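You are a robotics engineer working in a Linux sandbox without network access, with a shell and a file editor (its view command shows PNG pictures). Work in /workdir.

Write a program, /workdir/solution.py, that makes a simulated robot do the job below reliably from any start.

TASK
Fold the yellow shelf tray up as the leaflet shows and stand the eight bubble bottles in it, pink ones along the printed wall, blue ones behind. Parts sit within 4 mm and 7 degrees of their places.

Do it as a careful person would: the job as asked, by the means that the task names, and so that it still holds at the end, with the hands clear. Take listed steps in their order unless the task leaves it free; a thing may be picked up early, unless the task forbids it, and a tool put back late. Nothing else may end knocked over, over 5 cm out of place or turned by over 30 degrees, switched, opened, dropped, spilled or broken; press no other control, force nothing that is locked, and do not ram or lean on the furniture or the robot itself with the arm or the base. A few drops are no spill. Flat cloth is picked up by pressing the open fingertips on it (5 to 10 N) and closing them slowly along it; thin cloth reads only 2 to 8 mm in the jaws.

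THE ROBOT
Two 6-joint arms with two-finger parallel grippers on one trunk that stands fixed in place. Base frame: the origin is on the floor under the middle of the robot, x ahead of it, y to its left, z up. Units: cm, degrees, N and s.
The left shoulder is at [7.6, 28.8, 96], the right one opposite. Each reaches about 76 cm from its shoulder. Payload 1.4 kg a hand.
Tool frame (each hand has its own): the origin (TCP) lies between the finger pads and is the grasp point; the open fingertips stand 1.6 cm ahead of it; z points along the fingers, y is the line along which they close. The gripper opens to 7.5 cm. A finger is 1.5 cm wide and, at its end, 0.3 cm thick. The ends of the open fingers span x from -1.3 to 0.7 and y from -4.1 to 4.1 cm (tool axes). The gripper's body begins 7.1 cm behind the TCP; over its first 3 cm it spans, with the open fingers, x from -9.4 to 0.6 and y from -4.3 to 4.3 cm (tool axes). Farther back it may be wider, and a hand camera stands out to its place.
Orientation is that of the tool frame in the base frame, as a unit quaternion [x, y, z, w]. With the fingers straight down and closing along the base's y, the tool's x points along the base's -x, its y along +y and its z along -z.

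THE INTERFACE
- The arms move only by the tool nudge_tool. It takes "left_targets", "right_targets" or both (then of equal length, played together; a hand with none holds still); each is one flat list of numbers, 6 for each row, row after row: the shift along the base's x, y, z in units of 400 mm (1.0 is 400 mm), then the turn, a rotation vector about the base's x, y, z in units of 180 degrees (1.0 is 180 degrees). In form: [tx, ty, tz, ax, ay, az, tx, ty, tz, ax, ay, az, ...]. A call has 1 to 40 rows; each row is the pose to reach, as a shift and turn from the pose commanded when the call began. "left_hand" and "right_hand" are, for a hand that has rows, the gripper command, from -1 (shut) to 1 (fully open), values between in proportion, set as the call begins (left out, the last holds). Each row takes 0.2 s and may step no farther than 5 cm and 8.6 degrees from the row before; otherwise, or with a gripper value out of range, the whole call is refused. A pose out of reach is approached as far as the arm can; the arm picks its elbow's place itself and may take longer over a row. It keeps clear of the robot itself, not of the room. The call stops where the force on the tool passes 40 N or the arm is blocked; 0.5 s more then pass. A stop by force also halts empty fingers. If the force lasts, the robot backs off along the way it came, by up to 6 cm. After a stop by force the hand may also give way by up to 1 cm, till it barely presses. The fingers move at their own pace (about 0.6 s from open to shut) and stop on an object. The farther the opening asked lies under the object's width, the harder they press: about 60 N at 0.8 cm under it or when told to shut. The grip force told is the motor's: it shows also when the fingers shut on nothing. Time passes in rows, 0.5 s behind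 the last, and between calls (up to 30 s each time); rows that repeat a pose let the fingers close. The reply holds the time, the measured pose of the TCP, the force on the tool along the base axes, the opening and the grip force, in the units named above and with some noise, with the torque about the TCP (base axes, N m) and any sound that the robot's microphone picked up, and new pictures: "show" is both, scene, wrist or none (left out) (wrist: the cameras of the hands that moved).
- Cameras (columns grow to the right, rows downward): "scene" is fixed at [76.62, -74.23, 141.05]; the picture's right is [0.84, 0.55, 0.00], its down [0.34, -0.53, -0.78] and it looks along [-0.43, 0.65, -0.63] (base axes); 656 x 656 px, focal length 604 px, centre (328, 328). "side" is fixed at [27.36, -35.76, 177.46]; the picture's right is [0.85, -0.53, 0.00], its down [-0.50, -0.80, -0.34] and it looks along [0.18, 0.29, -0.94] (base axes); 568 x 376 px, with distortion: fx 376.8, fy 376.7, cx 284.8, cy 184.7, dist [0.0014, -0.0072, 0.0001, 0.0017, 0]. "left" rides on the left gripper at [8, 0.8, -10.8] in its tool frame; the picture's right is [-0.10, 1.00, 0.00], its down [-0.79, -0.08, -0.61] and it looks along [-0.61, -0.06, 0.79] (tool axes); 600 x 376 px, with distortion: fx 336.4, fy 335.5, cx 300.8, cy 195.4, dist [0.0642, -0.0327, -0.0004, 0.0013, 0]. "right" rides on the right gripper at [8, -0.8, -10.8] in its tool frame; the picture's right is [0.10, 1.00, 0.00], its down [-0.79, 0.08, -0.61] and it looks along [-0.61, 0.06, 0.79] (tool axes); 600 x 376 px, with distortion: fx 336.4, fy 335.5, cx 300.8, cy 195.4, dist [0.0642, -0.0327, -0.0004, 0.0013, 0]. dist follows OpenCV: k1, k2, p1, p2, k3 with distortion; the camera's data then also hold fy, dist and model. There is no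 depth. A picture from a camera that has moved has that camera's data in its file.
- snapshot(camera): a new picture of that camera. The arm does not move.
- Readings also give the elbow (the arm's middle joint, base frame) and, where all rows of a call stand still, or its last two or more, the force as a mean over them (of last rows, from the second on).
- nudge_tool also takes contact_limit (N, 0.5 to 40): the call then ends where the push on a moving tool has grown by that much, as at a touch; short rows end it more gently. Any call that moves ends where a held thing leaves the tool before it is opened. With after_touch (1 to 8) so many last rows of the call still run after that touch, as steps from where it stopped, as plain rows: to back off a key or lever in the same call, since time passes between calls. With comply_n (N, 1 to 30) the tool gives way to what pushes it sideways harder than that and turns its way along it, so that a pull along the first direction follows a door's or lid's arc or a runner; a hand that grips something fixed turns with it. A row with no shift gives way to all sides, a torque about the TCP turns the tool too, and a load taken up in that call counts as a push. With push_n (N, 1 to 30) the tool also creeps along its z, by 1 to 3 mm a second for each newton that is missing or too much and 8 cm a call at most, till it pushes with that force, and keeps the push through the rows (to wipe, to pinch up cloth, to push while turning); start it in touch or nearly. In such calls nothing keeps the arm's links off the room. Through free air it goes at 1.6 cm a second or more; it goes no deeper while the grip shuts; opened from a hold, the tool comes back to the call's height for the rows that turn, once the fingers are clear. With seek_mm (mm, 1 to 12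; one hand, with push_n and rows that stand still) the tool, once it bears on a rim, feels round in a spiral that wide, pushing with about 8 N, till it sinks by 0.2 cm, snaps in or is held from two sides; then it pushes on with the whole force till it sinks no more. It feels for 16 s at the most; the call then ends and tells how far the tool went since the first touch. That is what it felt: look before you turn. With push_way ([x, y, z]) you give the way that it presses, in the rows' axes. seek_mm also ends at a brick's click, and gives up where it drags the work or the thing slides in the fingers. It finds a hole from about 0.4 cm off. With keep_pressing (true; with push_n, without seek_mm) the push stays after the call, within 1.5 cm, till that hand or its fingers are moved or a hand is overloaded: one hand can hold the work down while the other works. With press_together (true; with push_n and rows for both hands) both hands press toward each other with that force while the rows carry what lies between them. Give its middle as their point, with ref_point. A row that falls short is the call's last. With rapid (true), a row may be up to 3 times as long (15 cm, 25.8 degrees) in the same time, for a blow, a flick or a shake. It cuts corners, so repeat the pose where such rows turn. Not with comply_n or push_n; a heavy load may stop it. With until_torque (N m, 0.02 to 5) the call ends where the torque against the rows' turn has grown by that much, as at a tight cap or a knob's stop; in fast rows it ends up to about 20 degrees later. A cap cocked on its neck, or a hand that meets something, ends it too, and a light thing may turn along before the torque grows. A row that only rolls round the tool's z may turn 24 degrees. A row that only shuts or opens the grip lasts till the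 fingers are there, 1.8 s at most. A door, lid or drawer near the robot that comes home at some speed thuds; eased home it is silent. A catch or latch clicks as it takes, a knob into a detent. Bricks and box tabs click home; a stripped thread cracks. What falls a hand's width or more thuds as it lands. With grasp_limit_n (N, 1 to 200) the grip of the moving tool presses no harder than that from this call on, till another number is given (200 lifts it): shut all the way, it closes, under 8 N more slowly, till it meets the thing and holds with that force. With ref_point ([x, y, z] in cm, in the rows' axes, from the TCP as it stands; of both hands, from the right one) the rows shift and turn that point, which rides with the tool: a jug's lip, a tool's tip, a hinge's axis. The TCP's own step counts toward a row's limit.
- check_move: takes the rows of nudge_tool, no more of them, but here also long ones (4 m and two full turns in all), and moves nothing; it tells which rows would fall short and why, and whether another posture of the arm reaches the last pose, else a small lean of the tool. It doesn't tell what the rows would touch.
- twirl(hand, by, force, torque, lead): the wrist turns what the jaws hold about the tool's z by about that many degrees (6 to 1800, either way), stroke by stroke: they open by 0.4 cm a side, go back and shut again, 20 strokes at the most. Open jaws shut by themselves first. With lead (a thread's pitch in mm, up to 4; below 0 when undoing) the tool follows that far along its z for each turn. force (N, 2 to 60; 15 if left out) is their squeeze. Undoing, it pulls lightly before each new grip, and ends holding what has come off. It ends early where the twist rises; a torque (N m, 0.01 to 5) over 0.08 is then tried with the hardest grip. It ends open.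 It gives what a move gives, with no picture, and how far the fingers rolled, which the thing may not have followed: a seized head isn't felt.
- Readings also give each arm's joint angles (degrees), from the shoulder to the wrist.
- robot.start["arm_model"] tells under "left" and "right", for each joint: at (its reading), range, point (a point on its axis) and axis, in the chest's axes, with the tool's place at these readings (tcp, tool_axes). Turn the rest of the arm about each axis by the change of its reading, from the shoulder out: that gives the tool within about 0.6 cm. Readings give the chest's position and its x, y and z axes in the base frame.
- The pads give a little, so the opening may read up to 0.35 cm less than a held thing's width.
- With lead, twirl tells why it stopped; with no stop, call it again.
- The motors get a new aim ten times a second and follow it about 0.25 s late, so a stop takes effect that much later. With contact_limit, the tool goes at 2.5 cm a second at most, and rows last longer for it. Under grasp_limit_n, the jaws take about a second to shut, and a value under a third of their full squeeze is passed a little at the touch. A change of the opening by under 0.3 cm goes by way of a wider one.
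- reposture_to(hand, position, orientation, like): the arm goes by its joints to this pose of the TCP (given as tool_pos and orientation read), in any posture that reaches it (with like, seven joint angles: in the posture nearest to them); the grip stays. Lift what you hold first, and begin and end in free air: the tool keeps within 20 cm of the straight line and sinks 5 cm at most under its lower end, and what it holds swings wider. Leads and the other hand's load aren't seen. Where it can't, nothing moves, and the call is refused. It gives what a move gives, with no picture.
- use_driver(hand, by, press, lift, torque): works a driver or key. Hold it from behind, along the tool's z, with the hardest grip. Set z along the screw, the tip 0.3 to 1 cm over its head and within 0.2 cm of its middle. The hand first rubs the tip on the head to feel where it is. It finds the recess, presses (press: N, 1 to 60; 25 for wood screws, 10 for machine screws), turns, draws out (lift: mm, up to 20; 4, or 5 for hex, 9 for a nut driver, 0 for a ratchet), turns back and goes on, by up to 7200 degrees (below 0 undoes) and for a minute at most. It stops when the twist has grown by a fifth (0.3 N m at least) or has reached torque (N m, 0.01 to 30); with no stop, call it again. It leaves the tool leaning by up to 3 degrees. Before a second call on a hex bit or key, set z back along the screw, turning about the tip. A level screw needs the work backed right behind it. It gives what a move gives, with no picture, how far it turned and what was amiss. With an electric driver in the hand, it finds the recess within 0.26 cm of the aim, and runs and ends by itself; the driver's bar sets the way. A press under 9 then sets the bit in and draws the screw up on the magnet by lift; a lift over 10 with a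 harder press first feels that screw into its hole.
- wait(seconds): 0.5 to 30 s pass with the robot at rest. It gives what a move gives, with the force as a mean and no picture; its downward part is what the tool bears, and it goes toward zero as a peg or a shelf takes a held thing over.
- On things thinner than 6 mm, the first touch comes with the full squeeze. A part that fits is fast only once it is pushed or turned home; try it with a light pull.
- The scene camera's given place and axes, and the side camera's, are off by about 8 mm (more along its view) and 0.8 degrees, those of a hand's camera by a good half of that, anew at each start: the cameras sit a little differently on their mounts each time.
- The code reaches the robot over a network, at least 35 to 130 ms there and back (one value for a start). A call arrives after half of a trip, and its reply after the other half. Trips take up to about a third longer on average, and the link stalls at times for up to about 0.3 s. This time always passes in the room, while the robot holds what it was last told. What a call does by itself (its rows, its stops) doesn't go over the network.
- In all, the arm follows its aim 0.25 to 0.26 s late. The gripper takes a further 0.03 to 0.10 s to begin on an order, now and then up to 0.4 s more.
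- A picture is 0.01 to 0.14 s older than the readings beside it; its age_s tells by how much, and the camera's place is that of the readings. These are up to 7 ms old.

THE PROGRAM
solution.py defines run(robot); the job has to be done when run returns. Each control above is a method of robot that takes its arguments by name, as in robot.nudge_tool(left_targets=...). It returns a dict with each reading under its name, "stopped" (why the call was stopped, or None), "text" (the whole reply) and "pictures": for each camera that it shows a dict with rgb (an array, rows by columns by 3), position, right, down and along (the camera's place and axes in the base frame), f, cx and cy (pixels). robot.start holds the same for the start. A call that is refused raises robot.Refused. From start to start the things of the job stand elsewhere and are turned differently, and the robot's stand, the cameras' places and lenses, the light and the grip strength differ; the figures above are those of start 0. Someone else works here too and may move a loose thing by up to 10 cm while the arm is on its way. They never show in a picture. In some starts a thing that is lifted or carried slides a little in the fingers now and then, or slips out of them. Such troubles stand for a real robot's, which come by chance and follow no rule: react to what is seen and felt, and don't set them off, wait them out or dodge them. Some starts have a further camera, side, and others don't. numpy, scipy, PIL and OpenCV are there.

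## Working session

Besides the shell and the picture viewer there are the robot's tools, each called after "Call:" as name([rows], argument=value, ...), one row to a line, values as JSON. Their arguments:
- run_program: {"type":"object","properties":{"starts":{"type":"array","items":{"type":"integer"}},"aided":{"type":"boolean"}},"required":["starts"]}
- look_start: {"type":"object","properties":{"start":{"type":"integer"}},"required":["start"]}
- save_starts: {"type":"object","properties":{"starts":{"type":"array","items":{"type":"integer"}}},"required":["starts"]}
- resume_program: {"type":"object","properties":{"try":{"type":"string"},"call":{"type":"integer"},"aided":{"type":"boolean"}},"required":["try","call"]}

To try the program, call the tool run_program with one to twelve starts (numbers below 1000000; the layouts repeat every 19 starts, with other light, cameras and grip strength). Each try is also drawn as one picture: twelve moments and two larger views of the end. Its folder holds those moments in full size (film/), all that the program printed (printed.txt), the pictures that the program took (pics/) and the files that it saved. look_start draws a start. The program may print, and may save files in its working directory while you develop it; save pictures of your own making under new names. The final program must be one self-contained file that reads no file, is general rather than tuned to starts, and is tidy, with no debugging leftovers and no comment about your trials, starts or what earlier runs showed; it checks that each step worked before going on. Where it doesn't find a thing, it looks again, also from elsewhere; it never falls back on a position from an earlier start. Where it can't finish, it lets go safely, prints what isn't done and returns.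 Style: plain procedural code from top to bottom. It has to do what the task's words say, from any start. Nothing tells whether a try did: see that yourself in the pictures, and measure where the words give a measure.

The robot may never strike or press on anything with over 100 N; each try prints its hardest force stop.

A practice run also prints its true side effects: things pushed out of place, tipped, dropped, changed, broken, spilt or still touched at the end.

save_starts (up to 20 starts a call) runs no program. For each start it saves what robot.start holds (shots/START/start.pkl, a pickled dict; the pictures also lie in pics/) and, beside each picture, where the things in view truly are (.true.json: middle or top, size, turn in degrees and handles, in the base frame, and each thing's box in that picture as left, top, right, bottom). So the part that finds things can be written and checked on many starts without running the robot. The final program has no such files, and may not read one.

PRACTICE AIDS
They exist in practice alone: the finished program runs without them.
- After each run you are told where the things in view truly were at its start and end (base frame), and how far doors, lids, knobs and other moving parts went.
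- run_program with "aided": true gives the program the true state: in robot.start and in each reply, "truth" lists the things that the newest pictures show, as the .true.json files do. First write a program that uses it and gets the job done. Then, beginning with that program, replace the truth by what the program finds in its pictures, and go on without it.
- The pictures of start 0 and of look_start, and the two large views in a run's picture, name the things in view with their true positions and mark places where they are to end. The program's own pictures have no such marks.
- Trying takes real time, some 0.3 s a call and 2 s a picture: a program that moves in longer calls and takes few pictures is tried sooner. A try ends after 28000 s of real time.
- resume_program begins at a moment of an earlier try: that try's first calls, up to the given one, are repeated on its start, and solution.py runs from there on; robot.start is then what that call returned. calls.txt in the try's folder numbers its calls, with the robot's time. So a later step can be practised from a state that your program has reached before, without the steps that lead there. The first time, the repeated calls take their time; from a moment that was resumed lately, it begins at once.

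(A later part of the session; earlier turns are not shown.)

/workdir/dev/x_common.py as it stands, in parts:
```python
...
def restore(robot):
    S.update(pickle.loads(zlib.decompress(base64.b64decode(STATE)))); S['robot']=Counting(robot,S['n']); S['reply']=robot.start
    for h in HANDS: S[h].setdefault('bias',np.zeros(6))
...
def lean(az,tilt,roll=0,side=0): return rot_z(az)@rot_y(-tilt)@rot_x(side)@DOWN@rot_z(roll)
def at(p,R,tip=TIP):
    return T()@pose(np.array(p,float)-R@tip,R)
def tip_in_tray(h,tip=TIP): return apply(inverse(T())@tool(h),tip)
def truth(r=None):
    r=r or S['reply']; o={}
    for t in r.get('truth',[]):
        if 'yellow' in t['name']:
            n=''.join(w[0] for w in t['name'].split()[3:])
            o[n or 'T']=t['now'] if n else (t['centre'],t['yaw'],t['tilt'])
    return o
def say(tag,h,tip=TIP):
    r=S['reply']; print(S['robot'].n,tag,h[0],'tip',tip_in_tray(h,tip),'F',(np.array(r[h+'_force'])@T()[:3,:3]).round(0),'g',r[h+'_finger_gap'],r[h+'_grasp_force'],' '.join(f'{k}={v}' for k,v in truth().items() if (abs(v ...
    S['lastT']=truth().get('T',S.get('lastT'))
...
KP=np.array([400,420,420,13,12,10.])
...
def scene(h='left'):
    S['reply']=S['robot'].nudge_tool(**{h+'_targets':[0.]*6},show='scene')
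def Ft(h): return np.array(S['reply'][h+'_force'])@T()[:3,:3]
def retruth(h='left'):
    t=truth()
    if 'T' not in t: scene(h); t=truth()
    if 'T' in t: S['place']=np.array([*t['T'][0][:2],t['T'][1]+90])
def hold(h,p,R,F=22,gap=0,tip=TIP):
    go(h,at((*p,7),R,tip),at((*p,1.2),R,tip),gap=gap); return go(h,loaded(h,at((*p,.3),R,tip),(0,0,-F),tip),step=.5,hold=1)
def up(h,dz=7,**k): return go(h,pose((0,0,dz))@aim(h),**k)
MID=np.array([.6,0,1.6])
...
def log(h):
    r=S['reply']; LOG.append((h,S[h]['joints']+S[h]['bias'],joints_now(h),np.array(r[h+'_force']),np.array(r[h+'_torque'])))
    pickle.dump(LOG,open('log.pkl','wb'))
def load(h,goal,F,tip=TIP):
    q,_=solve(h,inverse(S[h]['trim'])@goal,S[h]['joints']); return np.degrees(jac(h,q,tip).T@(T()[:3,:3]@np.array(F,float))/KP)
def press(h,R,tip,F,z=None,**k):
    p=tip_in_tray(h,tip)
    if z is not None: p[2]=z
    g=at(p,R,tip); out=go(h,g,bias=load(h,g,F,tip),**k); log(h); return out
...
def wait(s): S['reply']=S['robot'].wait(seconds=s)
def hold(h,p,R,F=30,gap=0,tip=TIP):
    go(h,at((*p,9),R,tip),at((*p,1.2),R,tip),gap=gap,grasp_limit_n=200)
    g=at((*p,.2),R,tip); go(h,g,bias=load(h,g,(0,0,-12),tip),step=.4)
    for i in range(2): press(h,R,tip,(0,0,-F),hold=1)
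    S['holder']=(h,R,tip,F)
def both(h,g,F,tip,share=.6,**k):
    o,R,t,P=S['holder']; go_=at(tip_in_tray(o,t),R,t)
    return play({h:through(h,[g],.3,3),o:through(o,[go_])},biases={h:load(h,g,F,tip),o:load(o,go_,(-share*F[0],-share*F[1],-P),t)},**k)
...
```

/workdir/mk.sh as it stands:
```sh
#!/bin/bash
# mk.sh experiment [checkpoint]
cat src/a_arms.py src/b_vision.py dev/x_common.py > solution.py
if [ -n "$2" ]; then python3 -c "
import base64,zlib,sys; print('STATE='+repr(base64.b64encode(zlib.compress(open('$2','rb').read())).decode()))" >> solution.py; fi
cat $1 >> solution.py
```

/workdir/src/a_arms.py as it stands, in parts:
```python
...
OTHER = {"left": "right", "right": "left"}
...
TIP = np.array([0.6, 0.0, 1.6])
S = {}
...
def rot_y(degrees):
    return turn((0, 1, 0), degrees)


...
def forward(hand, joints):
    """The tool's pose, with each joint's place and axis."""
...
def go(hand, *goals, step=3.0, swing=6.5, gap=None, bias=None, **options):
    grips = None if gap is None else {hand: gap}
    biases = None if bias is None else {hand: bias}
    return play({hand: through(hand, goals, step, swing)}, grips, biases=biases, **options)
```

```bash
cd /workdir && for f in e12 e14 e15 e16 e10; do echo "=== $f"; cat dev/$f.py; done; cat dev/off.py dev/lay.py dev/mont.py; ls runs | tail -5; ls runs/039_start12
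```

```text
=== e12
def prise(h,c,out,R0,key,Sq,P,d,g=6.4,steps=(2,4,6,8,10,12,15,18)):
    out=np.array(out,float); axis=np.cross(out,UP); c=np.array([*c,0.])
    go(h,at(c+[0,0,1],turn(axis,d)@R0,MID),gap=g,hold=1)
    d=seat(h,c,R0,axis,d,10)
    go(h,aim(h),gap=0,grasp_limit_n=5,hold=6); o=[grip(h)]
    G=at(c,turn(axis,d)@R0,MID); p=c-out*grip(h)[0]/2
    go(h,loaded(h,about(p,axis,.7)@G,(0,0,-P),MID),step=.3,hold=1)
    go(h,aim(h),gap=0,grasp_limit_n=Sq,hold=6); o.append(grip(h)); o.append(Ft(h).round())
    print(key,'S',Sq,'P',P,*o,end=' | ')
    for th in steps:
        go(h,loaded(h,about(p,axis,th)@G,(0,0,-P),MID),step=1,swing=1.1,hold=2); gg,f=grip(h)
        print(f'{truth().get(key)}/{f:.0f}/{gg}/c{cop(h,axis):.1f}/{Ft(h)[2]:.0f}',end=' ')
        if f<1 or gg<3.5 or truth().get(key,9)<.3*th-.5: break
    print()
    up(h,1.5,gap=g,hold=1); retruth(); return d
def run(robot):
    restore(robot); scene(); h='right'; R=lean(90,25); d=-2
    go(h,at((7.5,-4,6),R,MID))
    for Sq,P in ((7,14),(10,22),(14,28),(18,28),(10,22),(14,28),(5,22),(5,22)): d=prise(h,(7.6,-4),(1,0,0),R,'bw',Sq,P,d-.5)
=== e14
def prise(h,c,out,R0,key,Sq=16,P=27,d=-2.5,g=7.,steps=((5,0),(10,4),(15,4),(20,4),(24,4),(28,6))):
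    out=np.array(out,float); axis=np.cross(out,UP); c=np.array([*c,0.])
    go(h,at(c+[0,0,6],turn(axis,d)@R0,MID),at(c+[0,0,1],turn(axis,d)@R0,MID),gap=g,hold=1)
    d=seat(h,c,R0,axis,d,12)
    go(h,aim(h),gap=0,grasp_limit_n=5,hold=6); o=[grip(h)]
    I=np.array([.6,-np.sign(R0[:,1]@out)*(grip(h)[0]/2+.2),1.6])
    for i in range(2): press(h,turn(axis,d+.7)@R0,I,(0,0,-P),hold=1)
    go(h,aim(h),bias=S[h]['bias'],gap=0,grasp_limit_n=Sq,hold=6); o.append(grip(h)); o.append(Ft(h).round())
    print(key,*o,end=' | ')
    for th,w in steps:
        press(h,turn(axis,d+th)@R0,I,(0,0,-P),swing=1.1,hold=1)
        if w: wait(w)
        gg,f=grip(h); print(f'{truth().get(key)}/{f:.0f}/{gg}/{Ft(h).round()}',end=' ')
        if f<1 or gg<3.5: break
    go(h,pose((0,0,1))@aim(h),gap=7.5,hold=1); up(h,5); retruth(); print('rest',truth().get(key))
def hold(h,p,R,F=27,gap=0,tip=TIP):
    go(h,at((*p,9),R,tip),at((*p,1.2),R,tip),gap=gap,grasp_limit_n=200)
    g=at((*p,.2),R,tip); go(h,g,bias=load(h,g,(0,0,-12),tip),step=.4)
    for i in range(2): press(h,R,tip,(0,0,-F),hold=1)
def sweep(h,sx,y,R,key,top=152,gap=4.5):
    tip=np.array([.6,np.sign(R[0,1]*sx)*gap/2,1.6])
    def P(th):
        a=np.radians(th)
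        u,z=(4.9*np.cos(a)+.15,max(.9,4.9*np.sin(a)-1.1)) if th<90 else (3.9*np.cos(a)+.15*np.sin(a),3.9*np.sin(a)+.3)
        return at((sx*(5.44+u),y,z),R,tip)
    go(h,at((sx*11,y,6),R,tip),at((sx*11,y,.7),R,tip),gap=gap,grasp_limit_n=200)
    for th in [*range(25,top,10),top,top,top]:
        follow(h,P(th),step=.3); print(th,truth().get(key),tip_in_tray(h,tip),Ft(h).round(),Ft(OTHER[h]).round(),truth().get('T'))
    wait(8); print(truth().get(key),Ft(h).round())
    go(h,at((sx*5,y,6.5),R,tip),step=.6); print('rest',truth().get(key)); up(h,4)
def run(robot):
    restore(robot); scene(); h='right'; R=lean(90,28)
    prise(h,(7.9,-4),(1,0,0),R,'bw'); checkpoint('prised')
    hold('left',(-1,3),lean(0,15,0,-30)); say('hold','left')
    sweep(h,1,-4,R,'bw'); snap('scene')
    up('left'); retruth(); checkpoint('back')
=== e15
def flift(h,sx,y,R,N,key,gap=4.5,tops=(4,8,12)):
    tip=lowest(R,gap); tip[1]=np.sign(R[0,1]*sx)*gap/2
    P=lambda x,z: at((x,y,z),R,tip)
    go(h,P(sx*11.,3),P(sx*11,.8),gap=gap,hold=1)
    both(h,P(sx*11,-.1),(0,0,-3),tip,hold=1); o=[tip_in_tray(h,tip),Ft(h).round()]
    for n in (N/2,N,N):
        p=tip_in_tray(h,tip); both(h,P(p[0],min(p[2],0)),(-sx*n,0,-3),tip,hold=1)
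    p=tip_in_tray(h,tip); z=p[2]; print(key,N,*o,p,Ft(h).round(),Ft(OTHER[h]).round(),truth().get(key),end=' | ')
    for th in tops:
        a=np.radians(th); both(h,P(tip_in_tray(h,tip)[0],z+4.9*np.sin(a)),(-sx*N,0,1),tip); print(f'{th}:{truth().get(key)} {tip_in_tray(h,tip)[[0,2]]} {Ft(h).round()}',end=' ')
        if truth().get(key,9)<th/4: break
    print(truth().get('T'))
    both(h,P(sx*11,2),(0,0,0),tip,hold=1); retruth(h) if 'T' in truth() else 0
def run(robot):
    restore(robot); scene(); h='right'
    hold('left',(0,2),lean(0,15,0,-28)); say('hold','left')
    for sx,key in ((1,'bw'),(-1,'fw')):
        R=rot_y(6*sx)@lean(90,28)
        go(h,at((sx*9,-4,6),R,MID),gap=4.5)
        for N in (8,11,14,11): flift(h,sx,-4,R,N,key)
        up(h,3)
=== e16
def run(robot):
    restore(robot)
    for h in HANDS:
      s=SIDE[h]
      for k in range(2):
        o=[]
        for d in ((2,0,0),(-2,0,0),(0,2,0),(0,-2,0),(0,0,2),(0,0,-2)):
            G=at((0,4*s,10),lean(-45*s,25)); go(h,pose(d)@G,G,hold=1); o.append(np.r_[diff(h)[0],diff(h)[1],Ft(h)]); log(h)
        print(h,k,'mean',np.mean(o,0),'sd',np.std(o,0))
        t=S['reply']['clock']; sync(h); print('  sync',diff(h),S['reply']['clock']-t)
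      wait(5); print('  wait',diff(h))
      go(h,park(h))
=== e10
def run(robot):
    restore(robot); h='right'; R=lean(0,45,-90); tip=np.array([0,0,1.6]); scene()
    def arc(a,r=3.6): return at((-3.3,-10.52-r*np.cos(np.radians(a)),max(.8,r*np.sin(np.radians(a)))),R,tip)
    cur=20
    for a,w in ((108,0),(8,0),(108,2),(8,0),(108,5),(8,0),(108,10),(8,0),(108,30),(8,0),(108,30),(8,0),(108,30),(108,30),(8,0),(8,30),(140,0),(8,0),(160,0),(8,0),(175,0),(8,0),(175,5),(8,0),(175,30),(8,0),(8,30)):
        t0=S['reply']['clock']
        go(h,*[arc(b) for b in np.linspace(cur,a,7)[1:]],hold=1); cur=a
        if w: S['reply']=S['robot'].wait(seconds=w)
        t=truth(); print(a,w,[t.get(k) for k in ('row','rwt','riw')],(np.array(S['reply'][h+'_force'])@T()[:3,:3]).round(1),round(S['reply']['clock']-t0,1))
# offline helper: exec the library with the survey checkpoint
import pickle
exec(open('/workdir/src/a_arms.py').read()); exec(open('/workdir/src/b_vision.py').read()); exec(open('/workdir/dev/x_common.py').read())
S.update(pickle.load(open('/workdir/runs/005_start12/ck_survey.pkl','rb')))
import json,glob,numpy as np
def layout(n):
    T=None;B=[]
    for f in glob.glob(f'/workdir/shots/{n}/pics/*.true.json'):
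        for t in json.load(open(f))['things']:
            if t['name']=='yellow shelf tray': T=(t['centre'][0],t['centre'][1],t['yaw']+90)
            if 'bottle' in t['name'] and t['centre'][:2] not in B: B.append(t['centre'][:2])
    return np.array(T),np.array(B)
if __name__=='__main__':
  for n in range(19):
    T,B=layout(n); a=np.radians(T[2]); R=np.array([[np.cos(a),-np.sin(a)],[np.sin(a),np.cos(a)]]); b=(B-T[:2])@R
    b=b[np.argsort(b[:,1])]
    print(n,T,' '.join(f'({x:.0f},{y:.0f})' for x,y in b))
import sys,cv2,numpy as np
# mont.py scale cols file[:x,y,w,h] ...
sc=float(sys.argv[1]); cols=int(sys.argv[2]); ims=[]
for a in sys.argv[3:]:
    f,*c=a.split(':'); im=cv2.imread(f)
    if c: x,y,w,h=map(int,c[0].split(',')); im=im[y:y+h,x:x+w]
    k=sc*(float(c[1]) if len(c)>1 else 1)
    im=cv2.resize((255*(im/255.)**.75).astype('u1'),None,fx=k,fy=k,interpolation=cv2.INTER_CUBIC if k>1 else cv2.INTER_AREA)
    cv2.putText(im,f.split('/')[-1][:-4],(3,14),0,.5,(0,255,0),1); ims.append(im)
H=max(i.shape[0] for i in ims); W=max(i.shape[1] for i in ims)
ims=[np.pad(i,((0,H-i.shape[0]),(0,W-i.shape[1]),(0,0))) for i in ims]
while len(ims)%cols: ims.append(ims[0]*0)
cv2.imwrite('/workdir/pics/a.png',np.vstack([np.hstack(ims[i:i+cols]) for i in range(0,len(ims),cols)]))
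035_start12
036_start12
037_start12
038_start12
039_start12
calls.txt
film
film.png
log.pkl
printed.txt
solution.py
```

View /workdir/start0/pics/000_scene.png

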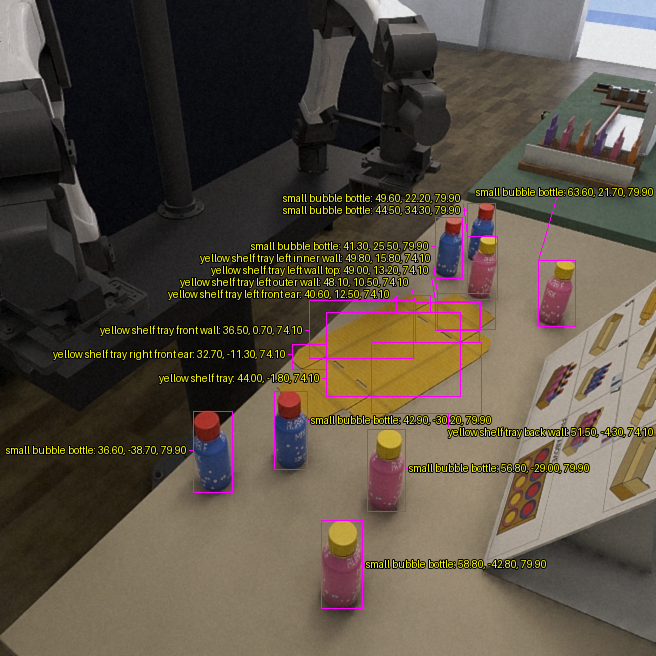

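```bash
cd /workdir && cat runs/039_start12/printed.txt; cat > dev/t.py <<'E'
exec(open('/workdir/dev/off.py').read())
import glob
for f in sorted(glob.glob('runs/03[5-9]*/log.pkl')):
    L=pickle.load(open(f,'rb')); E=[]
    for h,c,q,F,M in L:
        t,P,A=forward(h,q); tau=np.cross(A,t[:3,3]-P)@F/100+A@M
        e=q-np.degrees(tau/KP); a=forward(h,e)[0]; b=forward(h,c)[0]
        E.append(np.r_[e-c,a[:3,3]-b[:3,3],np.linalg.norm(F)])
    E=np.array(E); print(f,len(E)); print(E[::max(1,len(E)//8)])
E
python3 dev/t.py; for i in 3 4 5 6 7 8; do echo == $i; head -c 900 dev/e$i.py; done
```

```text
left 0 mean [-0.08  0.08 -0.09 -0.03 -0.07  0.22 -0.15  0.15 -0.37] sd [0.08 0.08 0.17 0.23 0.32 0.33 1.71 0.87 0.68]
  sync (array([ 0.01, -0.06, -0.22]), array([-0.2,  0. ,  0.2])) 0.8000000000000043
left 1 mean [-0.06 -0.05 -0.02  0.03  0.03  0.08 -0.21  0.35  0.02] sd [0.08 0.06 0.16 0.12 0.22 0.38 1.86 0.72 0.75]
  sync (array([ 0.02, -0.1 , -0.09]), array([-0. , -0.1,  0.4])) 0.7999999999999972
  wait (array([ 0.05, -0.1 , -0.06]), array([-0. , -0.1,  0.4]))
right 0 mean [-0.1  -0.05  0.01 -0.25  0.17  0.03  0.16 -0.14 -0.17] sd [0.1  0.09 0.23 0.27 0.36 0.29 1.4  2.17 0.74]
  sync (array([ 0.08,  0.03, -0.26]), array([-0.1, -0.2,  0.2])) 0.7999999999999972
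right 1 mean [-0.04 -0.03 -0.03 -0.25  0.03 -0.05 -0.22  0.18  0.05] sd [0.1  0.1  0.22 0.26 0.27 0.29 1.32 1.7  0.75]
  sync (array([ 0.04,  0.03, -0.26]), array([-0.3, -0.1,  0.2])) 0.7000000000000028
  wait (array([ 0.06,  0.03, -0.21]), array([-0.1, -0.2,  0.1]))
runs/036_start12/log.pkl 24
[[-0.05 -0.37 -0.01 -2.44  0.07  0.22  1.03  0.58  0.4  26.57]
 [-0.17 -0.02 -0.11  0.46 -1.21  1.05 -0.29  0.13  0.03 36.29]
 [-0.03  0.08  0.09  1.02  0.12 -0.31 -0.46  0.23 -0.13 29.51]
 [-0.19  1.61 -0.07  4.41 -0.71 -0.29 -1.95 -1.2  -1.65  2.95]
 [-0.41  1.39  0.59  3.78 -0.87 -0.61 -1.83 -1.36 -1.69  2.57]
 [-0.19  1.53  0.59  4.95 -2.11 -0.53 -2.54 -1.3  -1.81  3.55]
 [-0.29  1.32  0.63  3.5  -1.67 -0.6  -1.88 -1.16 -1.56  2.45]
 [-0.21  1.58 -0.05  3.89 -0.82 -0.61 -1.62 -1.24 -1.5   2.  ]]
runs/037_start12/log.pkl 23
[[-0.08  0.03  0.    0.56 -0.9  -0.04 -0.32  0.03 -0.02 22.76]
 [-0.02  0.14 -0.46 -0.67 -0.57  0.05  0.36  0.41  0.11 25.21]
 [-0.   -0.34  0.45 -1.58 -0.24  0.5   0.32  0.34  0.17 24.71]
 [ 0.01 -0.12  0.25  1.32  1.69 -0.12 -0.46  0.64 -0.21 25.37]
 [-0.03  0.6  -0.55  3.25 -0.37  0.29 -1.11 -0.57 -0.44  3.26]
 [-0.09  0.21  0.51  2.95 -0.49  0.   -1.38 -0.81 -0.57  3.18]
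 [-0.07  0.64 -0.22  3.58 -0.76  0.31 -1.41 -0.73 -0.6   2.91]
 [-0.08  0.48  0.02  3.82 -0.78  0.17 -1.54 -0.89 -0.61  3.09]
 [-0.14  0.51 -0.17  3.13 -1.3  -0.05 -1.25 -0.6  -0.49  2.84]
 [-0.07  0.66 -0.64  4.36 -0.49 -0.07 -1.33 -0.92 -0.5   3.1 ]
 [-0.02  0.34 -0.32  1.54 -1.17 -0.27 -0.62 -0.09 -0.19  1.27]
 [-0.03 -0.07  0.28  1.7  -0.6  -0.29 -0.76 -0.43 -0.18  3.  ]]
runs/038_start12/log.pkl 2
[[-0.08 -0.4   0.51  0.42  0.23  0.26 -0.33  0.21  0.06 22.94]
 [-0.09 -0.17  0.    1.47  1.41 -0.21 -0.33  0.6  -0.06 26.1 ]]
runs/039_start12/log.pkl 24
[[-0.05  0.19  0.51  2.23  0.2   0.5  -1.1   0.63 -0.61  2.33]
 [-0.21 -0.13  0.52  0.79 -0.14  0.08 -0.5   0.37 -0.26  2.22]
 [ 0.2   0.36 -0.13  2.43 -1.11  0.39 -1.13  0.03 -0.39  2.64]
 [ 0.2   0.36 -0.28  0.99 -0.06  0.77 -0.39 -0.04 -0.21  1.03]
 [-0.11  0.56 -0.67  3.69 -0.08 -0.32 -0.89 -0.93 -0.4   2.98]
 [ 0.14 -0.43 -0.09 -3.75 -1.18  0.36  0.91  1.49  0.8   3.85]
 [-0.07  0.34 -0.07  2.3   0.36 -0.2  -0.61 -0.8  -0.42  2.25]
 [ 0.08 -0.49  0.18 -2.81  0.19 -0.07  0.84  0.77  0.59  2.45]]
== 3
def run(robot):
    restore(robot)
    h='right'; p=(3,-25+2.5,0); R=lean(azim(h,p),20); p=(12,-12,0)
    go(h,at((12,-12,14),R),at((12,-12,1.),R),gap=0,hold=1)
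    go(h,at((12,-12,-.7),R),step=.4,hold=1)
    q0=S[h]['joints'].copy(); log=[]
    for j,d in ((0,0),(3,3),(3,6),(3,0),(3,-3),(3,-6),(3,0),(4,3),(4,6),(4,0),(4,-3),(4,-6),(4,0),(1,.4),(1,-.4),(2,.8),(2,-.8),(0,0)):
        q=q0.copy(); q[j]+=d
        go(h,forward(h,true_joints(h,q))[0],step=1,hold=3)
        qq=qnow(h); F=np.array(S['reply'][h+'_force'])
        print(j,d,'dq',S[h]['joints']-qq,'tau',-jac(h,qq,TIP).T@F,'F',F,tip_in_tray(h))
    S['reply']=S['robot'].wait(seconds=10); qq=qnow(h); F=np.array(S['reply'][h+'_force']); print('dq',S[h]['joints']-qq,F)
== 4
def ang(h,R0,axis): return np.degrees(rotvec((inverse(T())@tool(h))[:3,:3]@R0.T)@axis)
def ratchet(h,p0,out,R,steps,press=16,g=6.4,keys=('bw',),dip=1):
    out=np.array(out,float); axis=np.cross(out,UP); R0=R; R=turn(axis,-dip)@R
    sg=-np.sign(R[:,1]@out)
    I=lambda g: np.array([.6,sg*g/2,1.6])
    go(h,at((*p0,6),R,I(g)),at((*p0,1),R,I(g)),gap=g,hold=1)
    G=at((*p0,0),R,I(g))
    go(h,loaded(h,G,(0,0,-press+5),I(g)*[1,.7,1]),step=.4,hold=1); say('land',h,I(g))
    K=lambda: [truth().get(k) for k in keys]
    for Sq,top in steps:
        go(h,aim(h),gap=0,grasp_limit_n=Sq,hold=6); g=S['reply'][h+'_finger_gap']; say('shut',h,I(g))
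        if g<3: break
        p=tip_in_tray(h,I(g)); p[2]=0; 
        p1=np.array([*p0,0.]); p1+=out*((p-p1)@out); G=at(p1,R,I(g)); o=[]
        for th in np.linspace(0,top,5)[1:]:
            go(h,loaded(h,about(p1,axis,th)@G,(0,0,-press),I(g)),step=1,swi== 5
def prise(h,p0,out,R,Sq,th,press=16,g=6.2,dip=1):
    out=np.array(out,float); axis=np.cross(out,UP); R0=R; R=turn(axis,-dip)@R
    sg=-np.sign(R[:,1]@out)
    inner=np.array([.6,sg*g/2,1.6])
    go(h,at((*p0,4),R,inner),at((*p0,1),R,inner),gap=g,hold=1)
    G=at((*p0,0),R,inner)
    go(h,loaded(h,G,(0,0,-press+5),inner*[1,.5,1]),step=.4,hold=1)
    go(h,aim(h),gap=0,grasp_limit_n=Sq,hold=6); g=S['reply'][h+'_finger_gap']; inner=np.array([.6,sg*g/2,1.6]); say('shut',h,inner); print('  outer',tip_in_tray(h,inner*[1,-1,1]))
    p=tip_in_tray(h,inner); p[2]=0; G=at(p,R,inner); o=[]
    for a in range(2,20,2):
        go(h,loaded(h,about(p,axis,a)@G,(0,0,-press),inner),step=1,swing=2); w=truth().get('fw',0); o.append(w)
        if w>th or S['reply'][h+'_grasp_force']<1 or g<3: break
    print(o); return w>th
def run(robot):
    restore(robot); scene()
    L=lean(0,40)@rot_z(90); 
    if (L@[== 6
def ang(h,R0,axis): return np.degrees(rotvec((inverse(T())@tool(h))[:3,:3]@R0.T)@axis)
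def ratchet(h,p0,out,R,steps,press=16,g=6.4,keys=('bw',),dip=1):
    out=np.array(out,float); axis=np.cross(out,UP); R0=R; R=turn(axis,-dip)@R
    sg=-np.sign(R[:,1]@out)
    I=lambda g: np.array([.6,sg*g/2,1.6])
    go(h,at((*p0,6),R,I(g)),at((*p0,1),R,I(g)),gap=g,hold=1)
    G=at((*p0,0),R,I(g))
    go(h,loaded(h,G,(0,0,-press+5),I(g)*[1,.7,1]),step=.4,hold=1); say('land',h,I(g))
    K=lambda: [truth().get(k) for k in keys]
    for Sq,top in steps:
        go(h,aim(h),gap=0,grasp_limit_n=Sq,hold=6); g=S['reply'][h+'_finger_gap']; say('shut',h,I(g))
        if g<3: break
        p=tip_in_tray(h,I(g)); p[2]=0; 
        p1=np.array([*p0,0.]); p1+=out*((p-p1)@out); G=at(p1,R,I(g)); o=[]
        for th in np.linspace(0,top,5)[1:]:
            go(h,loaded(h,about(p1,axis,th)@G,(0,0,-press),I(g)),step=1,swi== 7
MID=np.array([.6,0,1.6])
def ang(h,R0,axis): return np.degrees(rotvec((inverse(T())@tool(h))[:3,:3]@R0.T)@axis)
def cop(h,axis):
    r=S['reply']; F=np.array(r[h+'_force'])@T()[:3,:3]; tq=np.array(r[h+'_torque'])@T()[:3,:3]
    tq=tq-np.cross((inverse(T())@tool(h))[:3,:3]@MID/100,F); return 100*tq@axis/max(F[2],3)
def seat(h,c,R0,axis,d,press,want=(-2.3,.5)):
    o=[]
    for i in range(9):
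        go(h,loaded(h,at(c,turn(axis,d)@R0,MID),(0,0,-press),MID),step=.4,swing=4,hold=2); x=cop(h,axis); o.append(f'{d:.1f}:{x:.1f}')
        if want[0]<x<want[1]: break
        d+=np.clip((x+1)*.2,-.8,.8)
    print('   seat',*o,np.round(S['reply'][h+'_force'],0)); return d
def ratchet(h,c,out,R0,steps,press=14,g=6.4,keys=('bw',)):
    out=np.array(out,float); axis=np.cross(out,UP); c=np.array([*c,0.])
    sg=-np.sign(R0[:,1]@out); I=lambda g: np.array([.6,sg*g/2,1.6])
    K=lambda: [truth().get(k) f== 8
MID=np.array([.6,0,1.6])
def ang(h,R0,axis): return np.degrees(rotvec((inverse(T())@tool(h))[:3,:3]@R0.T)@axis)
def cop(h,axis):
    r=S['reply']; F=np.array(r[h+'_force'])@T()[:3,:3]; tq=np.array(r[h+'_torque'])@T()[:3,:3]
    tq=tq-np.cross((inverse(T())@tool(h))[:3,:3]@MID/100,F); return 100*tq@axis/max(F[2],3)
def seat(h,c,R0,axis,d,press,want=(-2.3,.5)):
    o=[]
    for i in range(9):
        go(h,loaded(h,at(c,turn(axis,d)@R0,MID),(0,0,-press),MID),step=.4,swing=4,hold=2); x=cop(h,axis); o.append(f'{d:.1f}:{x:.1f}')
        if want[0]<x<want[1]: break
        d+=np.clip((x+1)*.2,-.8,.8)
    print('   seat',*o,np.round(S['reply'][h+'_force'],0)); return d
def prise(h,c,out,R0,Sq=7,top=7,press=14,g=6.4):
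    out=np.array(out,float); axis=np.cross(out,UP); c=np.array([*c,0.]); d=-3
    for k in range(4):
        go(h,at(c+[0,0,1],turn(axis,d)@R0,MID),gap=g,hold=1)
        d=seat(h,c,
```

```bash
cd /workdir && cat > dev/e17.py <<'E'
def flift(h,sx,y,R,N,key,gap=4.5,tops=((5,0),(10,0),(15,4),(20,4),(25,0),(30,0),(40,0))):
    tip=np.array([.6,np.sign(R[0,1]*sx)*gap/2,1.6])
    P=lambda x,z: at((x,y,z),R,tip)
    go(h,P(sx*11.2,3),P(sx*11.2,.8),gap=gap,hold=1)
    both(h,P(sx*11.2,-.1),(0,0,-4),tip,hold=1); o=[tip_in_tray(h,tip),Ft(h).round()]
    z=o[0][2]
    for n in (N/2,N):
        both(h,P(sx*10.3 if n<N else tip_in_tray(h,tip)[0],z),(-sx*n,0,-4),tip,hold=1)
    p=tip_in_tray(h,tip); z=p[2]; print(key,N,*o,p,Ft(h).round(),Ft(OTHER[h]).round(),truth().get(key))
    ok=True
    for th,w in tops:
        a=np.radians(th); both(h,P(p[0]-sx*4.9*(1-np.cos(a)),z+4.9*np.sin(a)),(-sx*N,0,2),tip,hold=1); k0=truth().get(key)
        if w: wait(w)
        t=tip_in_tray(h,tip); print(f'{th}:{k0}>{truth().get(key)} {t[[0,2]]}{Ft(h)[[0,2]].round()}',end=' ')
        if np.hypot(sx*(t[0]-p[0])+4.9,t[2]-z)<4.0: ok=False; break
    both(h,P(sx*11.5,3.5),(0,0,0),tip,hold=1); print('rest',truth().get(key),truth().get('T')); retruth(h) if 'T' in truth() else 0
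    return ok
def run(robot):
    restore(robot); scene(); h='right'
    hold('left',(0,2),lean(0,15,0,-28),F=23); say('hold','left')
    for sx,key,N in ((1,'bw',14),(-1,'fw',10)):
        R=rot_y(8*sx)@lean(90,28)
        go(h,at((sx*9,-4,7),R,MID),gap=4.5)
        for i in range(3):
            if flift(h,sx,-4,R,N,key): break
        up(h,4)
E
./mk.sh dev/e17.py runs/005_start12/ck_survey.pkl
```

```text
(no output)
```

Call:
resume_program(try="005_start12", call=19, aided=true)

```text
start 12: the program ran to its end; ended at 144 s after 58 calls; force stops 6, the hardest at 41 N; side effects: shelf tray is still touched; picture: runs/040_start12/film.png
truly, at the start (base frame, cm): yellow shelf tray middle [41.3, 5.9, 74.1], turned -96.0 degrees; small bubble bottle middle [30.9, 36.8, 79.9], turned -14.0 degrees; small bubble bottle middle [32.9, -22.4, 79.9], turned -9.0 degrees; small bubble bottle middle [32.3, 43.9, 79.9], turned 5.0 degrees; small bubble bottle middle [36.4, -37.4, 79.9], turned 78.0 degrees; small bubble bottle middle [43.8, -26.0, 79.9], turned 88.0 degrees; small bubble bottle middle [38.5, 32.4, 79.9], turned 24.0 degrees; small bubble bottle middle [57.7, -31.5, 79.9], turned -5.0 degrees; small bubble bottle middle [56.7, 45.2, 79.9], turned 160.0 degrees; yellow shelf tray left front ear middle [35.0, 19.3, 74.1], turned to -0.0 degrees (shut 90.0, open 0.0); yellow shelf tray right front ear middle [32.2, -5.7, 74.1], turned to 0.0 degrees (shut 90.0, open 0.0); yellow shelf tray right inner wall middle [39.2, -12.5, 74.1], turned to -0.0 degrees (shut 90.0, open 0.0); yellow shelf tray right wall top middle [39.5, -9.8, 74.1], turned to -0.0 degrees (shut 90.0, open 0.0); yellow shelf tray left outer wall middle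 [42.8, 18.9, 74.1], turned to 0.0 degrees (shut 90.0, open 0.0); yellow shelf tray left wall top middle [43.1, 21.6, 74.1], turned to -0.0 degrees (shut 90.0, open 0.0); yellow shelf tray right outer wall middle [39.8, -7.0, 74.1], turned to 0.0 degrees (shut 90.0, open 0.0)
truly, at the end (base frame, cm): yellow shelf tray middle [39.9, 6.8, 74.1], turned -107.0 degrees; small bubble bottle middle [30.9, 36.8, 79.9], turned -14.0 degrees; small bubble bottle middle [32.9, -22.4, 79.9], turned -9.0 degrees; small bubble bottle middle [32.3, 43.9, 79.9], turned 5.0 degrees; small bubble bottle middle [36.4, -37.4, 79.9], turned 78.0 degrees; small bubble bottle middle [43.8, -26.0, 79.9], turned 88.0 degrees; small bubble bottle middle [38.5, 32.4, 79.9], turned 24.0 degrees; small bubble bottle middle [57.7, -31.5, 79.9], turned -5.0 degrees; small bubble bottle middle [56.7, 45.2, 79.9], turned 160.0 degrees; yellow shelf tray back wall middle [47.5, 4.5, 74.2], turned to 0.5 degrees (shut 90.0, open 0.0); yellow shelf tray left outer wall middle [43.6, 19.3, 74.2], turned to 1.0 degrees (shut 90.0, open 0.0); yellow shelf tray front wall middle [32.3, 9.1, 74.1], turned to -0.0 degrees (shut 90.0, open 0.0); yellow shelf tray left back ear middle [50.9, 16.6, 74.2], turned to 1.2 degrees (shut 90.0, open 0.0); yellow shelf tray right front ear middle [28.8, -3.0, 74.2], turned to 0.7 degrees (shut 90.0, open 0.0); yellow shelf tray left wall top middle [44.4, 21.9, 74.2], turned to -0.1 degrees (shut 90.0, open 0.0); yellow shelf tray left front ear middle [36.0, 21.0, 74.2], turned to 0.6 degrees (shut 90.0, open 0.0)
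truly, parts that move: yellow shelf tray left front ear turns from 90 (shut) to 0 (open) degrees: -0 at the start, -0 to 0.7 on the way, 0.6 at the end; yellow shelf tray right front ear turns from 90 (shut) to 0 (open) degrees: 0 at the start, 0 to 0.7 on the way, 0.7 at the end; yellow shelf tray right inner wall turns from 90 (shut) to 0 (open) degrees: -0 at the start, -0 to -0 on the way, -0 at the end; yellow shelf tray right wall top turns from 90 (shut) to 0 (open) degrees: -0 at the start, -0.3 to -0 on the way, -0.3 at the end; yellow shelf tray left outer wall turns from 90 (shut) to 0 (open) degrees: 0 at the start, 0 to 1.1 on the way, 1 at the end; yellow shelf tray left wall top turns from 90 (shut) to 0 (open) degrees: -0 at the start, -0.1 to -0 on the way, -0.1 at the end; yellow shelf tray right outer wall turns from 90 (shut) to 0 (open) degrees: 0 at the start, 0 to 1.1 on the way, 0.6 at the end; yellow shelf tray left inner wall turns from 90 (shut) to 0 (open) degrees: -0 at the start, -0 to -0 on the way, -0 at the end
24 hold l tip [-0.78  3.05 -0.34] F [ 1. -2. 20.] g 0.0 44.1 T=([41.3, 5.9, 74.1], -96.0, 0)
bw 14 [10.81 -4.39 -0.24] [-4. -3.  3.] [ 9.35 -4.45 -0.36] [15.  0.  5.] [-9. -0. 21.] -0.0
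  STOP call 30 stopped in row 3 (left hand): the force on the tool passed its limit at 40 N (the readings are from after the stop); the commanded pose is now the measured one
5:0.0>0.0 [ 9.13 -0.01][-3.  1.] 10:0.8>0.8 [ 8.26 -0.03][14. -0.] rest 0.0 ([40.5, 6.2, 74.1], -101.0, 0)
bw 14 [ 8.61 -5.61 -0.15] [-6. -7. 12.] [ 4.76 -4.73 -0.11] [ 6. -1. 12.] [-11.  -0.  26.] 0.0
5:0.0>0.0 [-0.85  0.19][4. 2.] rest 0.0 ([40.5, 6.2, 74.1], -101.0, 0)
bw 14 [10.68 -4.26 -0.26] [2. 0. 8.] [ 9.4  -4.24 -0.42] [10. -2.  4.] [-7. -1. 26.] 0.0
5:-0.0>-0.0 [ 8.86 -0.24][15.  0.]   STOP call 44 stopped in row 3 (left hand): the force on the tool passed its limit at 40 N (the readings are from after the stop); the commanded pose is now the measured one
10:0.0>0.0 [ 8.64 -0.09][2. 1.] 15:0.0>0.0 [2.52 0.81][ 1. -1.] rest 0.0 ([39.7, 6.9, 74.1], -108.0, 0)
fw 10 [-11.78  -4.86  -0.11] [ 0. -2.  8.] [-10.9   -4.83  -0.13] [-8. -3. 14.] [ 4. -1. 25.] 0.5
  STOP call 54 stopped in row 2 (left hand): the force on the tool passed its limit at 40 N (the readings are from after the stop); the commanded pose is now the measured one
5:0.1>0.1 [-10.32  -0.06][-2.  3.] 10:4.6>4.6 [-9.98  0.47][-7. -2.] 15:7.6>8.2 [-9.87  0.8 ][-9. -4.] rest 0.1 ([39.7, 6.9, 74.1], -107.0, 0)
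fw 10 [-11.14  -4.74  -0.16] [-1. -4.  8.] [-10.15  -4.68  -0.13] [-8. -4. 12.] [ 6.  1. 31.] 0.1
5:0.1>0.1 [-9.92  0.03][-12.  -2.] 10:3.1>3.1 [-9.86  0.36][-12.  -3.] 15:6.9>7.4 [-9.74  0.69][-10.  -4.]   STOP call 67 stopped in row 3 (left hand): the force on the tool passed its limit at 40 N (the readings are from after the stop); the commanded pose is now the measured one
20:-0.0>-0.0 [-9.29  1.3 ][ 1. -1.] 25:-0.0>-0.0 [-7.04  2.07][ 0. -2.] rest 0.0 ([39.9, 6.8, 74.1], -107.0, 0)
  STOP call 73 stopped in row 2 (left hand): the force on the tool passed its limit at 41 N (the readings are from after the stop); the commanded pose is now the measured one
fw 10 [-12.24  -5.01  -0.25] [-1. -7. 20.] [-11.8   -5.01  -0.18] [-9. -6. 22.] [ 6.  2. 27.] 0.0
  STOP call 75 stopped in row 4 (left hand): the force on the tool passed its limit at 41 N (the readings are from after the stop); the commanded pose is now the measured one
5:-0.0>-0.0 [-10.34   0.26][-0.  2.] rest -0.0 ([39.9, 6.8, 74.1], -107.0, 0)
```

```bash
cd /workdir && sed -n 20,34p runs/040_start12/calls.txt | cut -c1-330; ls runs/040_start12/film; python3 dev/mont.py 1.3 2 runs/040_start12/film/0[3467]*.png
```

```text
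20 32.4 s nudge_tool
21 36.0 s nudge_tool
22 37.1 s nudge_tool
23 38.5 s nudge_tool
24 39.5 s nudge_tool
25 43.2 s nudge_tool
26 44.9 s nudge_tool
27 46.3 s nudge_tool
28 47.9 s nudge_tool
29 49.4 s nudge_tool
30 50.5 s nudge_tool
31 52.7 s nudge_tool
32 56.1 s nudge_tool
33 57.2 s nudge_tool
34 58.6 s nudge_tool
00_29s.png
01_39s.png
02_45s.png
03_56s.png
04_63s.png
05_77s.png
06_86s.png
07_98s.png
08_107s.png
09_123s.png
10_131s.png
11_144s.png
```

View /workdir/pics/a.png

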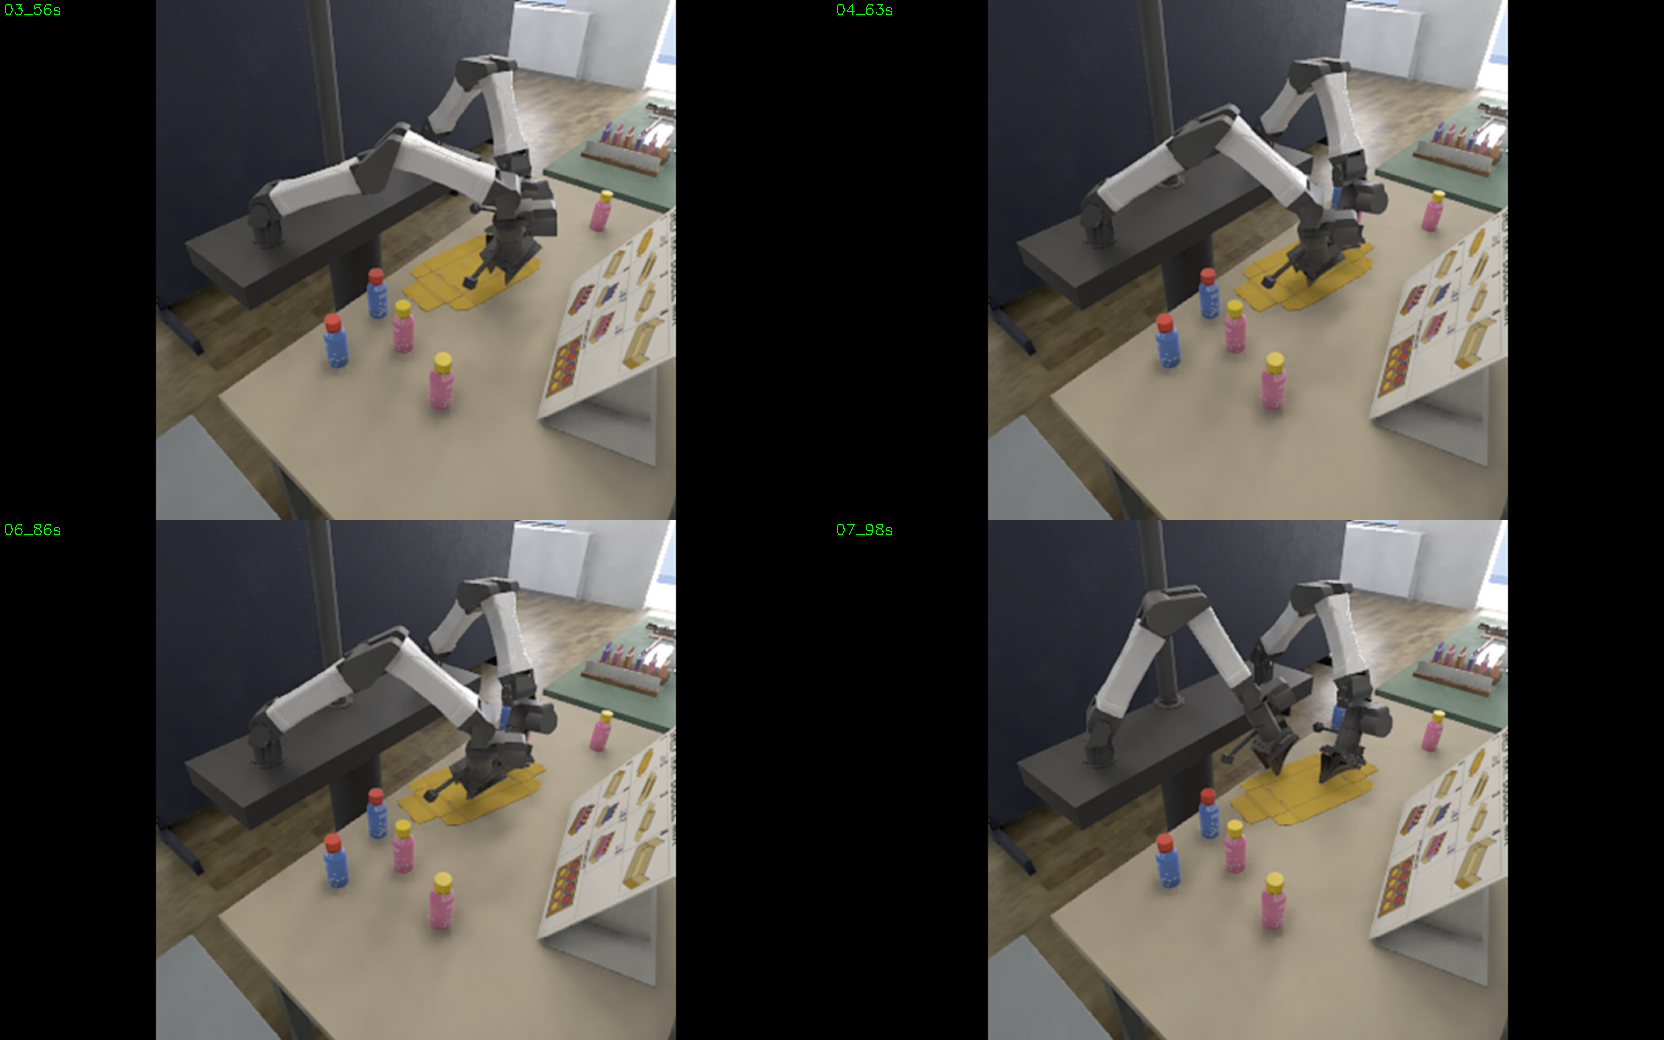

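```bash
cd /workdir && cat > dev/e18.py <<'E'
def run(robot):
    restore(robot); scene(); h='right'; o='left'; RH=lean(0,15,0,-28)
    hold(o,(0,1),RH,F=23); say('hold',o); print(S[o]['bias'])
    for i in range(4):
        press(o,RH,TIP,(0,0,-23),hold=1); print('re',tip_in_tray(o),Ft(o).round(),S['reply'][o+'_torque'])
    for f in (6,-6,6,0):
        press(o,RH,TIP,(f,0,-23),hold=1); print('lat',f,tip_in_tray(o),Ft(o).round(),S['reply'][o+'_torque'])
    sx=-1; key='fw'; R=rot_y(8*sx)@lean(90,28); gap=4.5; y=-1
    tip=np.array([.6,np.sign(R[0,1]*sx)*gap/2,1.6]); P=lambda x,z: at((x,y,z),R,tip)
    go(h,P(-12,8),gap=gap)
    for N in (8,11,14,14):
        go(h,P(sx*11.2,3),P(sx*11.2,.8),hold=1)
        g=P(sx*11.2,-.1); go(h,g,bias=load(h,g,(0,0,-4),tip),hold=1,step=.4)
        g=P(sx*10.3,-.1); go(h,g,bias=load(h,g,(-sx*N/2,0,-4),tip),hold=1,step=.4)
        press(h,R,tip,(-sx*N,0,-4),hold=1); p=tip_in_tray(h,tip); print(N,p,Ft(h).round(),Ft(o).round(),tip_in_tray(o))
        for th,w in ((5,0),(10,0),(15,0),(20,4),(25,4),(30,0),(40,0)):
            a=np.radians(th); g=P(p[0]-sx*4.9*(1-np.cos(a)),p[2]+4.9*np.sin(a)); go(h,g,bias=load(h,g,(-sx*N,0,2),tip),hold=1,step=.4); k0=truth().get(key)
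            if w: wait(w)
            t=tip_in_tray(h,tip); print(f'{th}:{k0}>{truth().get(key)} {t[[0,2]]}{Ft(h)[[0,2]].round()}{Ft(o).round()}',end=' ')
            if np.hypot(sx*(t[0]-p[0])+4.9,t[2]-p[2])<4.0: break
        go(h,P(sx*11.5,3.5),hold=1); print('rest',truth().get(key),truth().get('T')); retruth(h) if 'T' in truth() else 0
E
./mk.sh dev/e18.py runs/005_start12/ck_survey.pkl
```

```text
(no output)
```

Call:
resume_program(try="005_start12", call=19, aided=true)

```text
start 12: the program ran to its end; ended at 92 s after 38 calls; force stops 1, the hardest at 40 N; side effects: shelf tray is still touched; picture: runs/041_start12/film.png
truly, at the start (base frame, cm): yellow shelf tray middle [41.3, 5.9, 74.1], turned -96.0 degrees; small bubble bottle middle [30.9, 36.8, 79.9], turned -14.0 degrees; small bubble bottle middle [32.9, -22.4, 79.9], turned -9.0 degrees; small bubble bottle middle [32.3, 43.9, 79.9], turned 5.0 degrees; small bubble bottle middle [36.4, -37.4, 79.9], turned 78.0 degrees; small bubble bottle middle [43.8, -26.0, 79.9], turned 88.0 degrees; small bubble bottle middle [38.5, 32.4, 79.9], turned 24.0 degrees; small bubble bottle middle [57.7, -31.5, 79.9], turned -5.0 degrees; small bubble bottle middle [56.7, 45.2, 79.9], turned 160.0 degrees; yellow shelf tray left front ear middle [35.0, 19.3, 74.1], turned to -0.0 degrees (shut 90.0, open 0.0); yellow shelf tray right front ear middle [32.2, -5.7, 74.1], turned to 0.0 degrees (shut 90.0, open 0.0); yellow shelf tray right inner wall middle [39.2, -12.5, 74.1], turned to -0.0 degrees (shut 90.0, open 0.0); yellow shelf tray right wall top middle [39.5, -9.8, 74.1], turned to -0.0 degrees (shut 90.0, open 0.0); yellow shelf tray left outer wall middle [42.8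, 18.9, 74.1], turned to 0.0 degrees (shut 90.0, open 0.0); yellow shelf tray left wall top middle [43.1, 21.6, 74.1], turned to -0.0 degrees (shut 90.0, open 0.0); yellow shelf tray right outer wall middle [39.8, -7.0, 74.1], turned to 0.0 degrees (shut 90.0, open 0.0)
truly, at the end (base frame, cm): yellow shelf tray middle [46.2, 6.9, 74.1], turned -79.0 degrees; small bubble bottle middle [30.9, 36.8, 79.9], turned -14.0 degrees; small bubble bottle middle [32.9, -22.4, 79.9], turned -9.0 degrees; small bubble bottle middle [32.3, 43.9, 79.9], turned 5.0 degrees; small bubble bottle middle [36.4, -37.4, 79.9], turned 78.0 degrees; small bubble bottle middle [43.8, -26.0, 79.9], turned 88.0 degrees; small bubble bottle middle [38.5, 32.4, 79.9], turned 24.0 degrees; small bubble bottle middle [57.7, -31.5, 79.9], turned -5.0 degrees; small bubble bottle middle [56.7, 45.2, 79.9], turned 160.0 degrees; yellow shelf tray front wall middle [38.4, 5.4, 74.1], turned to 0.0 degrees (shut 90.0, open 0.0); yellow shelf tray back wall middle [53.9, 8.3, 74.2], turned to 0.2 degrees (shut 90.0, open 0.0); yellow shelf tray left outer wall middle [43.8, 19.7, 74.2], turned to 0.1 degrees (shut 90.0, open 0.0); yellow shelf tray left front ear middle [36.2, 17.8, 74.2], turned to 0.1 degrees (shut 90.0, open 0.0); yellow shelf tray right front ear middle [40.8, -6.9, 74.2], turned to 0.4 degrees (shut 90.0, open 0.0); yellow shelf tray left wall top middle [43.3, 22.4, 74.2], turned to -0.1 degrees (shut 90.0, open 0.0); yellow shelf tray left back ear middle [51.5, 20.7, 74.2], turned to 0.4 degrees (shut 90.0, open 0.0)
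truly, parts that move: yellow shelf tray left front ear turns from 90 (shut) to 0 (open) degrees: -0 at the start, -0 to 0.1 on the way, 0.1 at the end; yellow shelf tray right front ear turns from 90 (shut) to 0 (open) degrees: 0 at the start, 0 to 0.4 on the way, 0.4 at the end; yellow shelf tray right inner wall turns from 90 (shut) to 0 (open) degrees: -0 at the start, -0 to -0 on the way, -0 at the end; yellow shelf tray right wall top turns from 90 (shut) to 0 (open) degrees: -0 at the start, -0 to -0 on the way, -0 at the end; yellow shelf tray left outer wall turns from 90 (shut) to 0 (open) degrees: 0 at the start, 0 to 1.1 on the way, 0.1 at the end; yellow shelf tray left wall top turns from 90 (shut) to 0 (open) degrees: -0 at the start, -0.1 to -0 on the way, -0.1 at the end; yellow shelf tray right outer wall turns from 90 (shut) to 0 (open) degrees: 0 at the start, 0 to 0.3 on the way, 0.1 at the end; yellow shelf tray left inner wall turns from 90 (shut) to 0 (open) degrees: -0 at the start, -0 to -0 on the way, -0 at the end
24 hold l tip [-0.78  2.05 -0.3 ] F [ 0. -3. 19.] g 0.0 44.1 T=([41.3, 5.9, 74.1], -96.0, 0)
[ 0.    1.19  0.66  4.26  8.64 -2.99]
re [-0.81  2.07 -0.35] [-1. -3. 20.] [-0.13, 0.11, 0.04]
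re [-0.93  2.06 -0.38] [ 0. -2. 21.] [-0.11, 0.09, 0.01]
re [-0.98  2.06 -0.41] [ 0. -2. 21.] [-0.13, 0.08, 0.0]
re [-1.    2.06 -0.43] [-0. -1. 21.] [-0.14, 0.08, 0.02]
lat 6 [-0.5   2.01 -0.3 ] [-6. -0. 23.] [-0.13, 0.14, 0.0]
lat -6 [-1.21  2.07 -0.48] [ 3. -3. 21.] [-0.1, -0.02, 0.07]
lat 6 [-0.52  2.02 -0.24] [-5. -1. 21.] [-0.16, 0.19, -0.06]
lat 0 [-0.75  2.01 -0.33] [-1. -1. 20.] [-0.12, 0.08, -0.02]
8 [-10.17  -1.85  -0.05] [-5. -1.  3.] [-0. -1. 20.] [-0.74  2.01 -0.33]
5:1.0>1.0 [-7.14  1.25][-1.  0.][ 0. -0. 21.] rest 1.0 ([41.6, 6.0, 74.1], -96.0, 0)
11 [-9.85 -1.7  -0.05] [-9.  2.  5.] [ 0. -2. 21.] [-0.9   2.96 -0.34]
  STOP call 44 stopped in row 4 (left hand): the force on the tool passed its limit at 40 N (the readings are from after the stop); the commanded pose is now the measured one
5:0.6>0.6 [-8.29  0.4 ][ 0. -1.][-0.  0.  3.] rest 0.6 ([42.5, 6.1, 74.1], -93.0, 0)
14 [-7.25 -1.9   0.61] [-0.  1.  0.] [-0. -1.  2.] [-0.56  2.58  0.14]
5:0.0>0.0 [-1.49  3.32][-2.  1.][1. 0. 4.] rest 0.0 ([43.9, 6.3, 74.1], -87.0, 0)
14 [-4.94 -1.36  0.99] [-0. -0. -1.] [ 2. -0.  4.] [-1.36  2.57  0.13]
5:0.0>0.0 [1.55 3.98][-3.  0.][1. 1. 3.] rest 0.0 ([46.2, 6.9, 74.1], -79.0, 0)
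```

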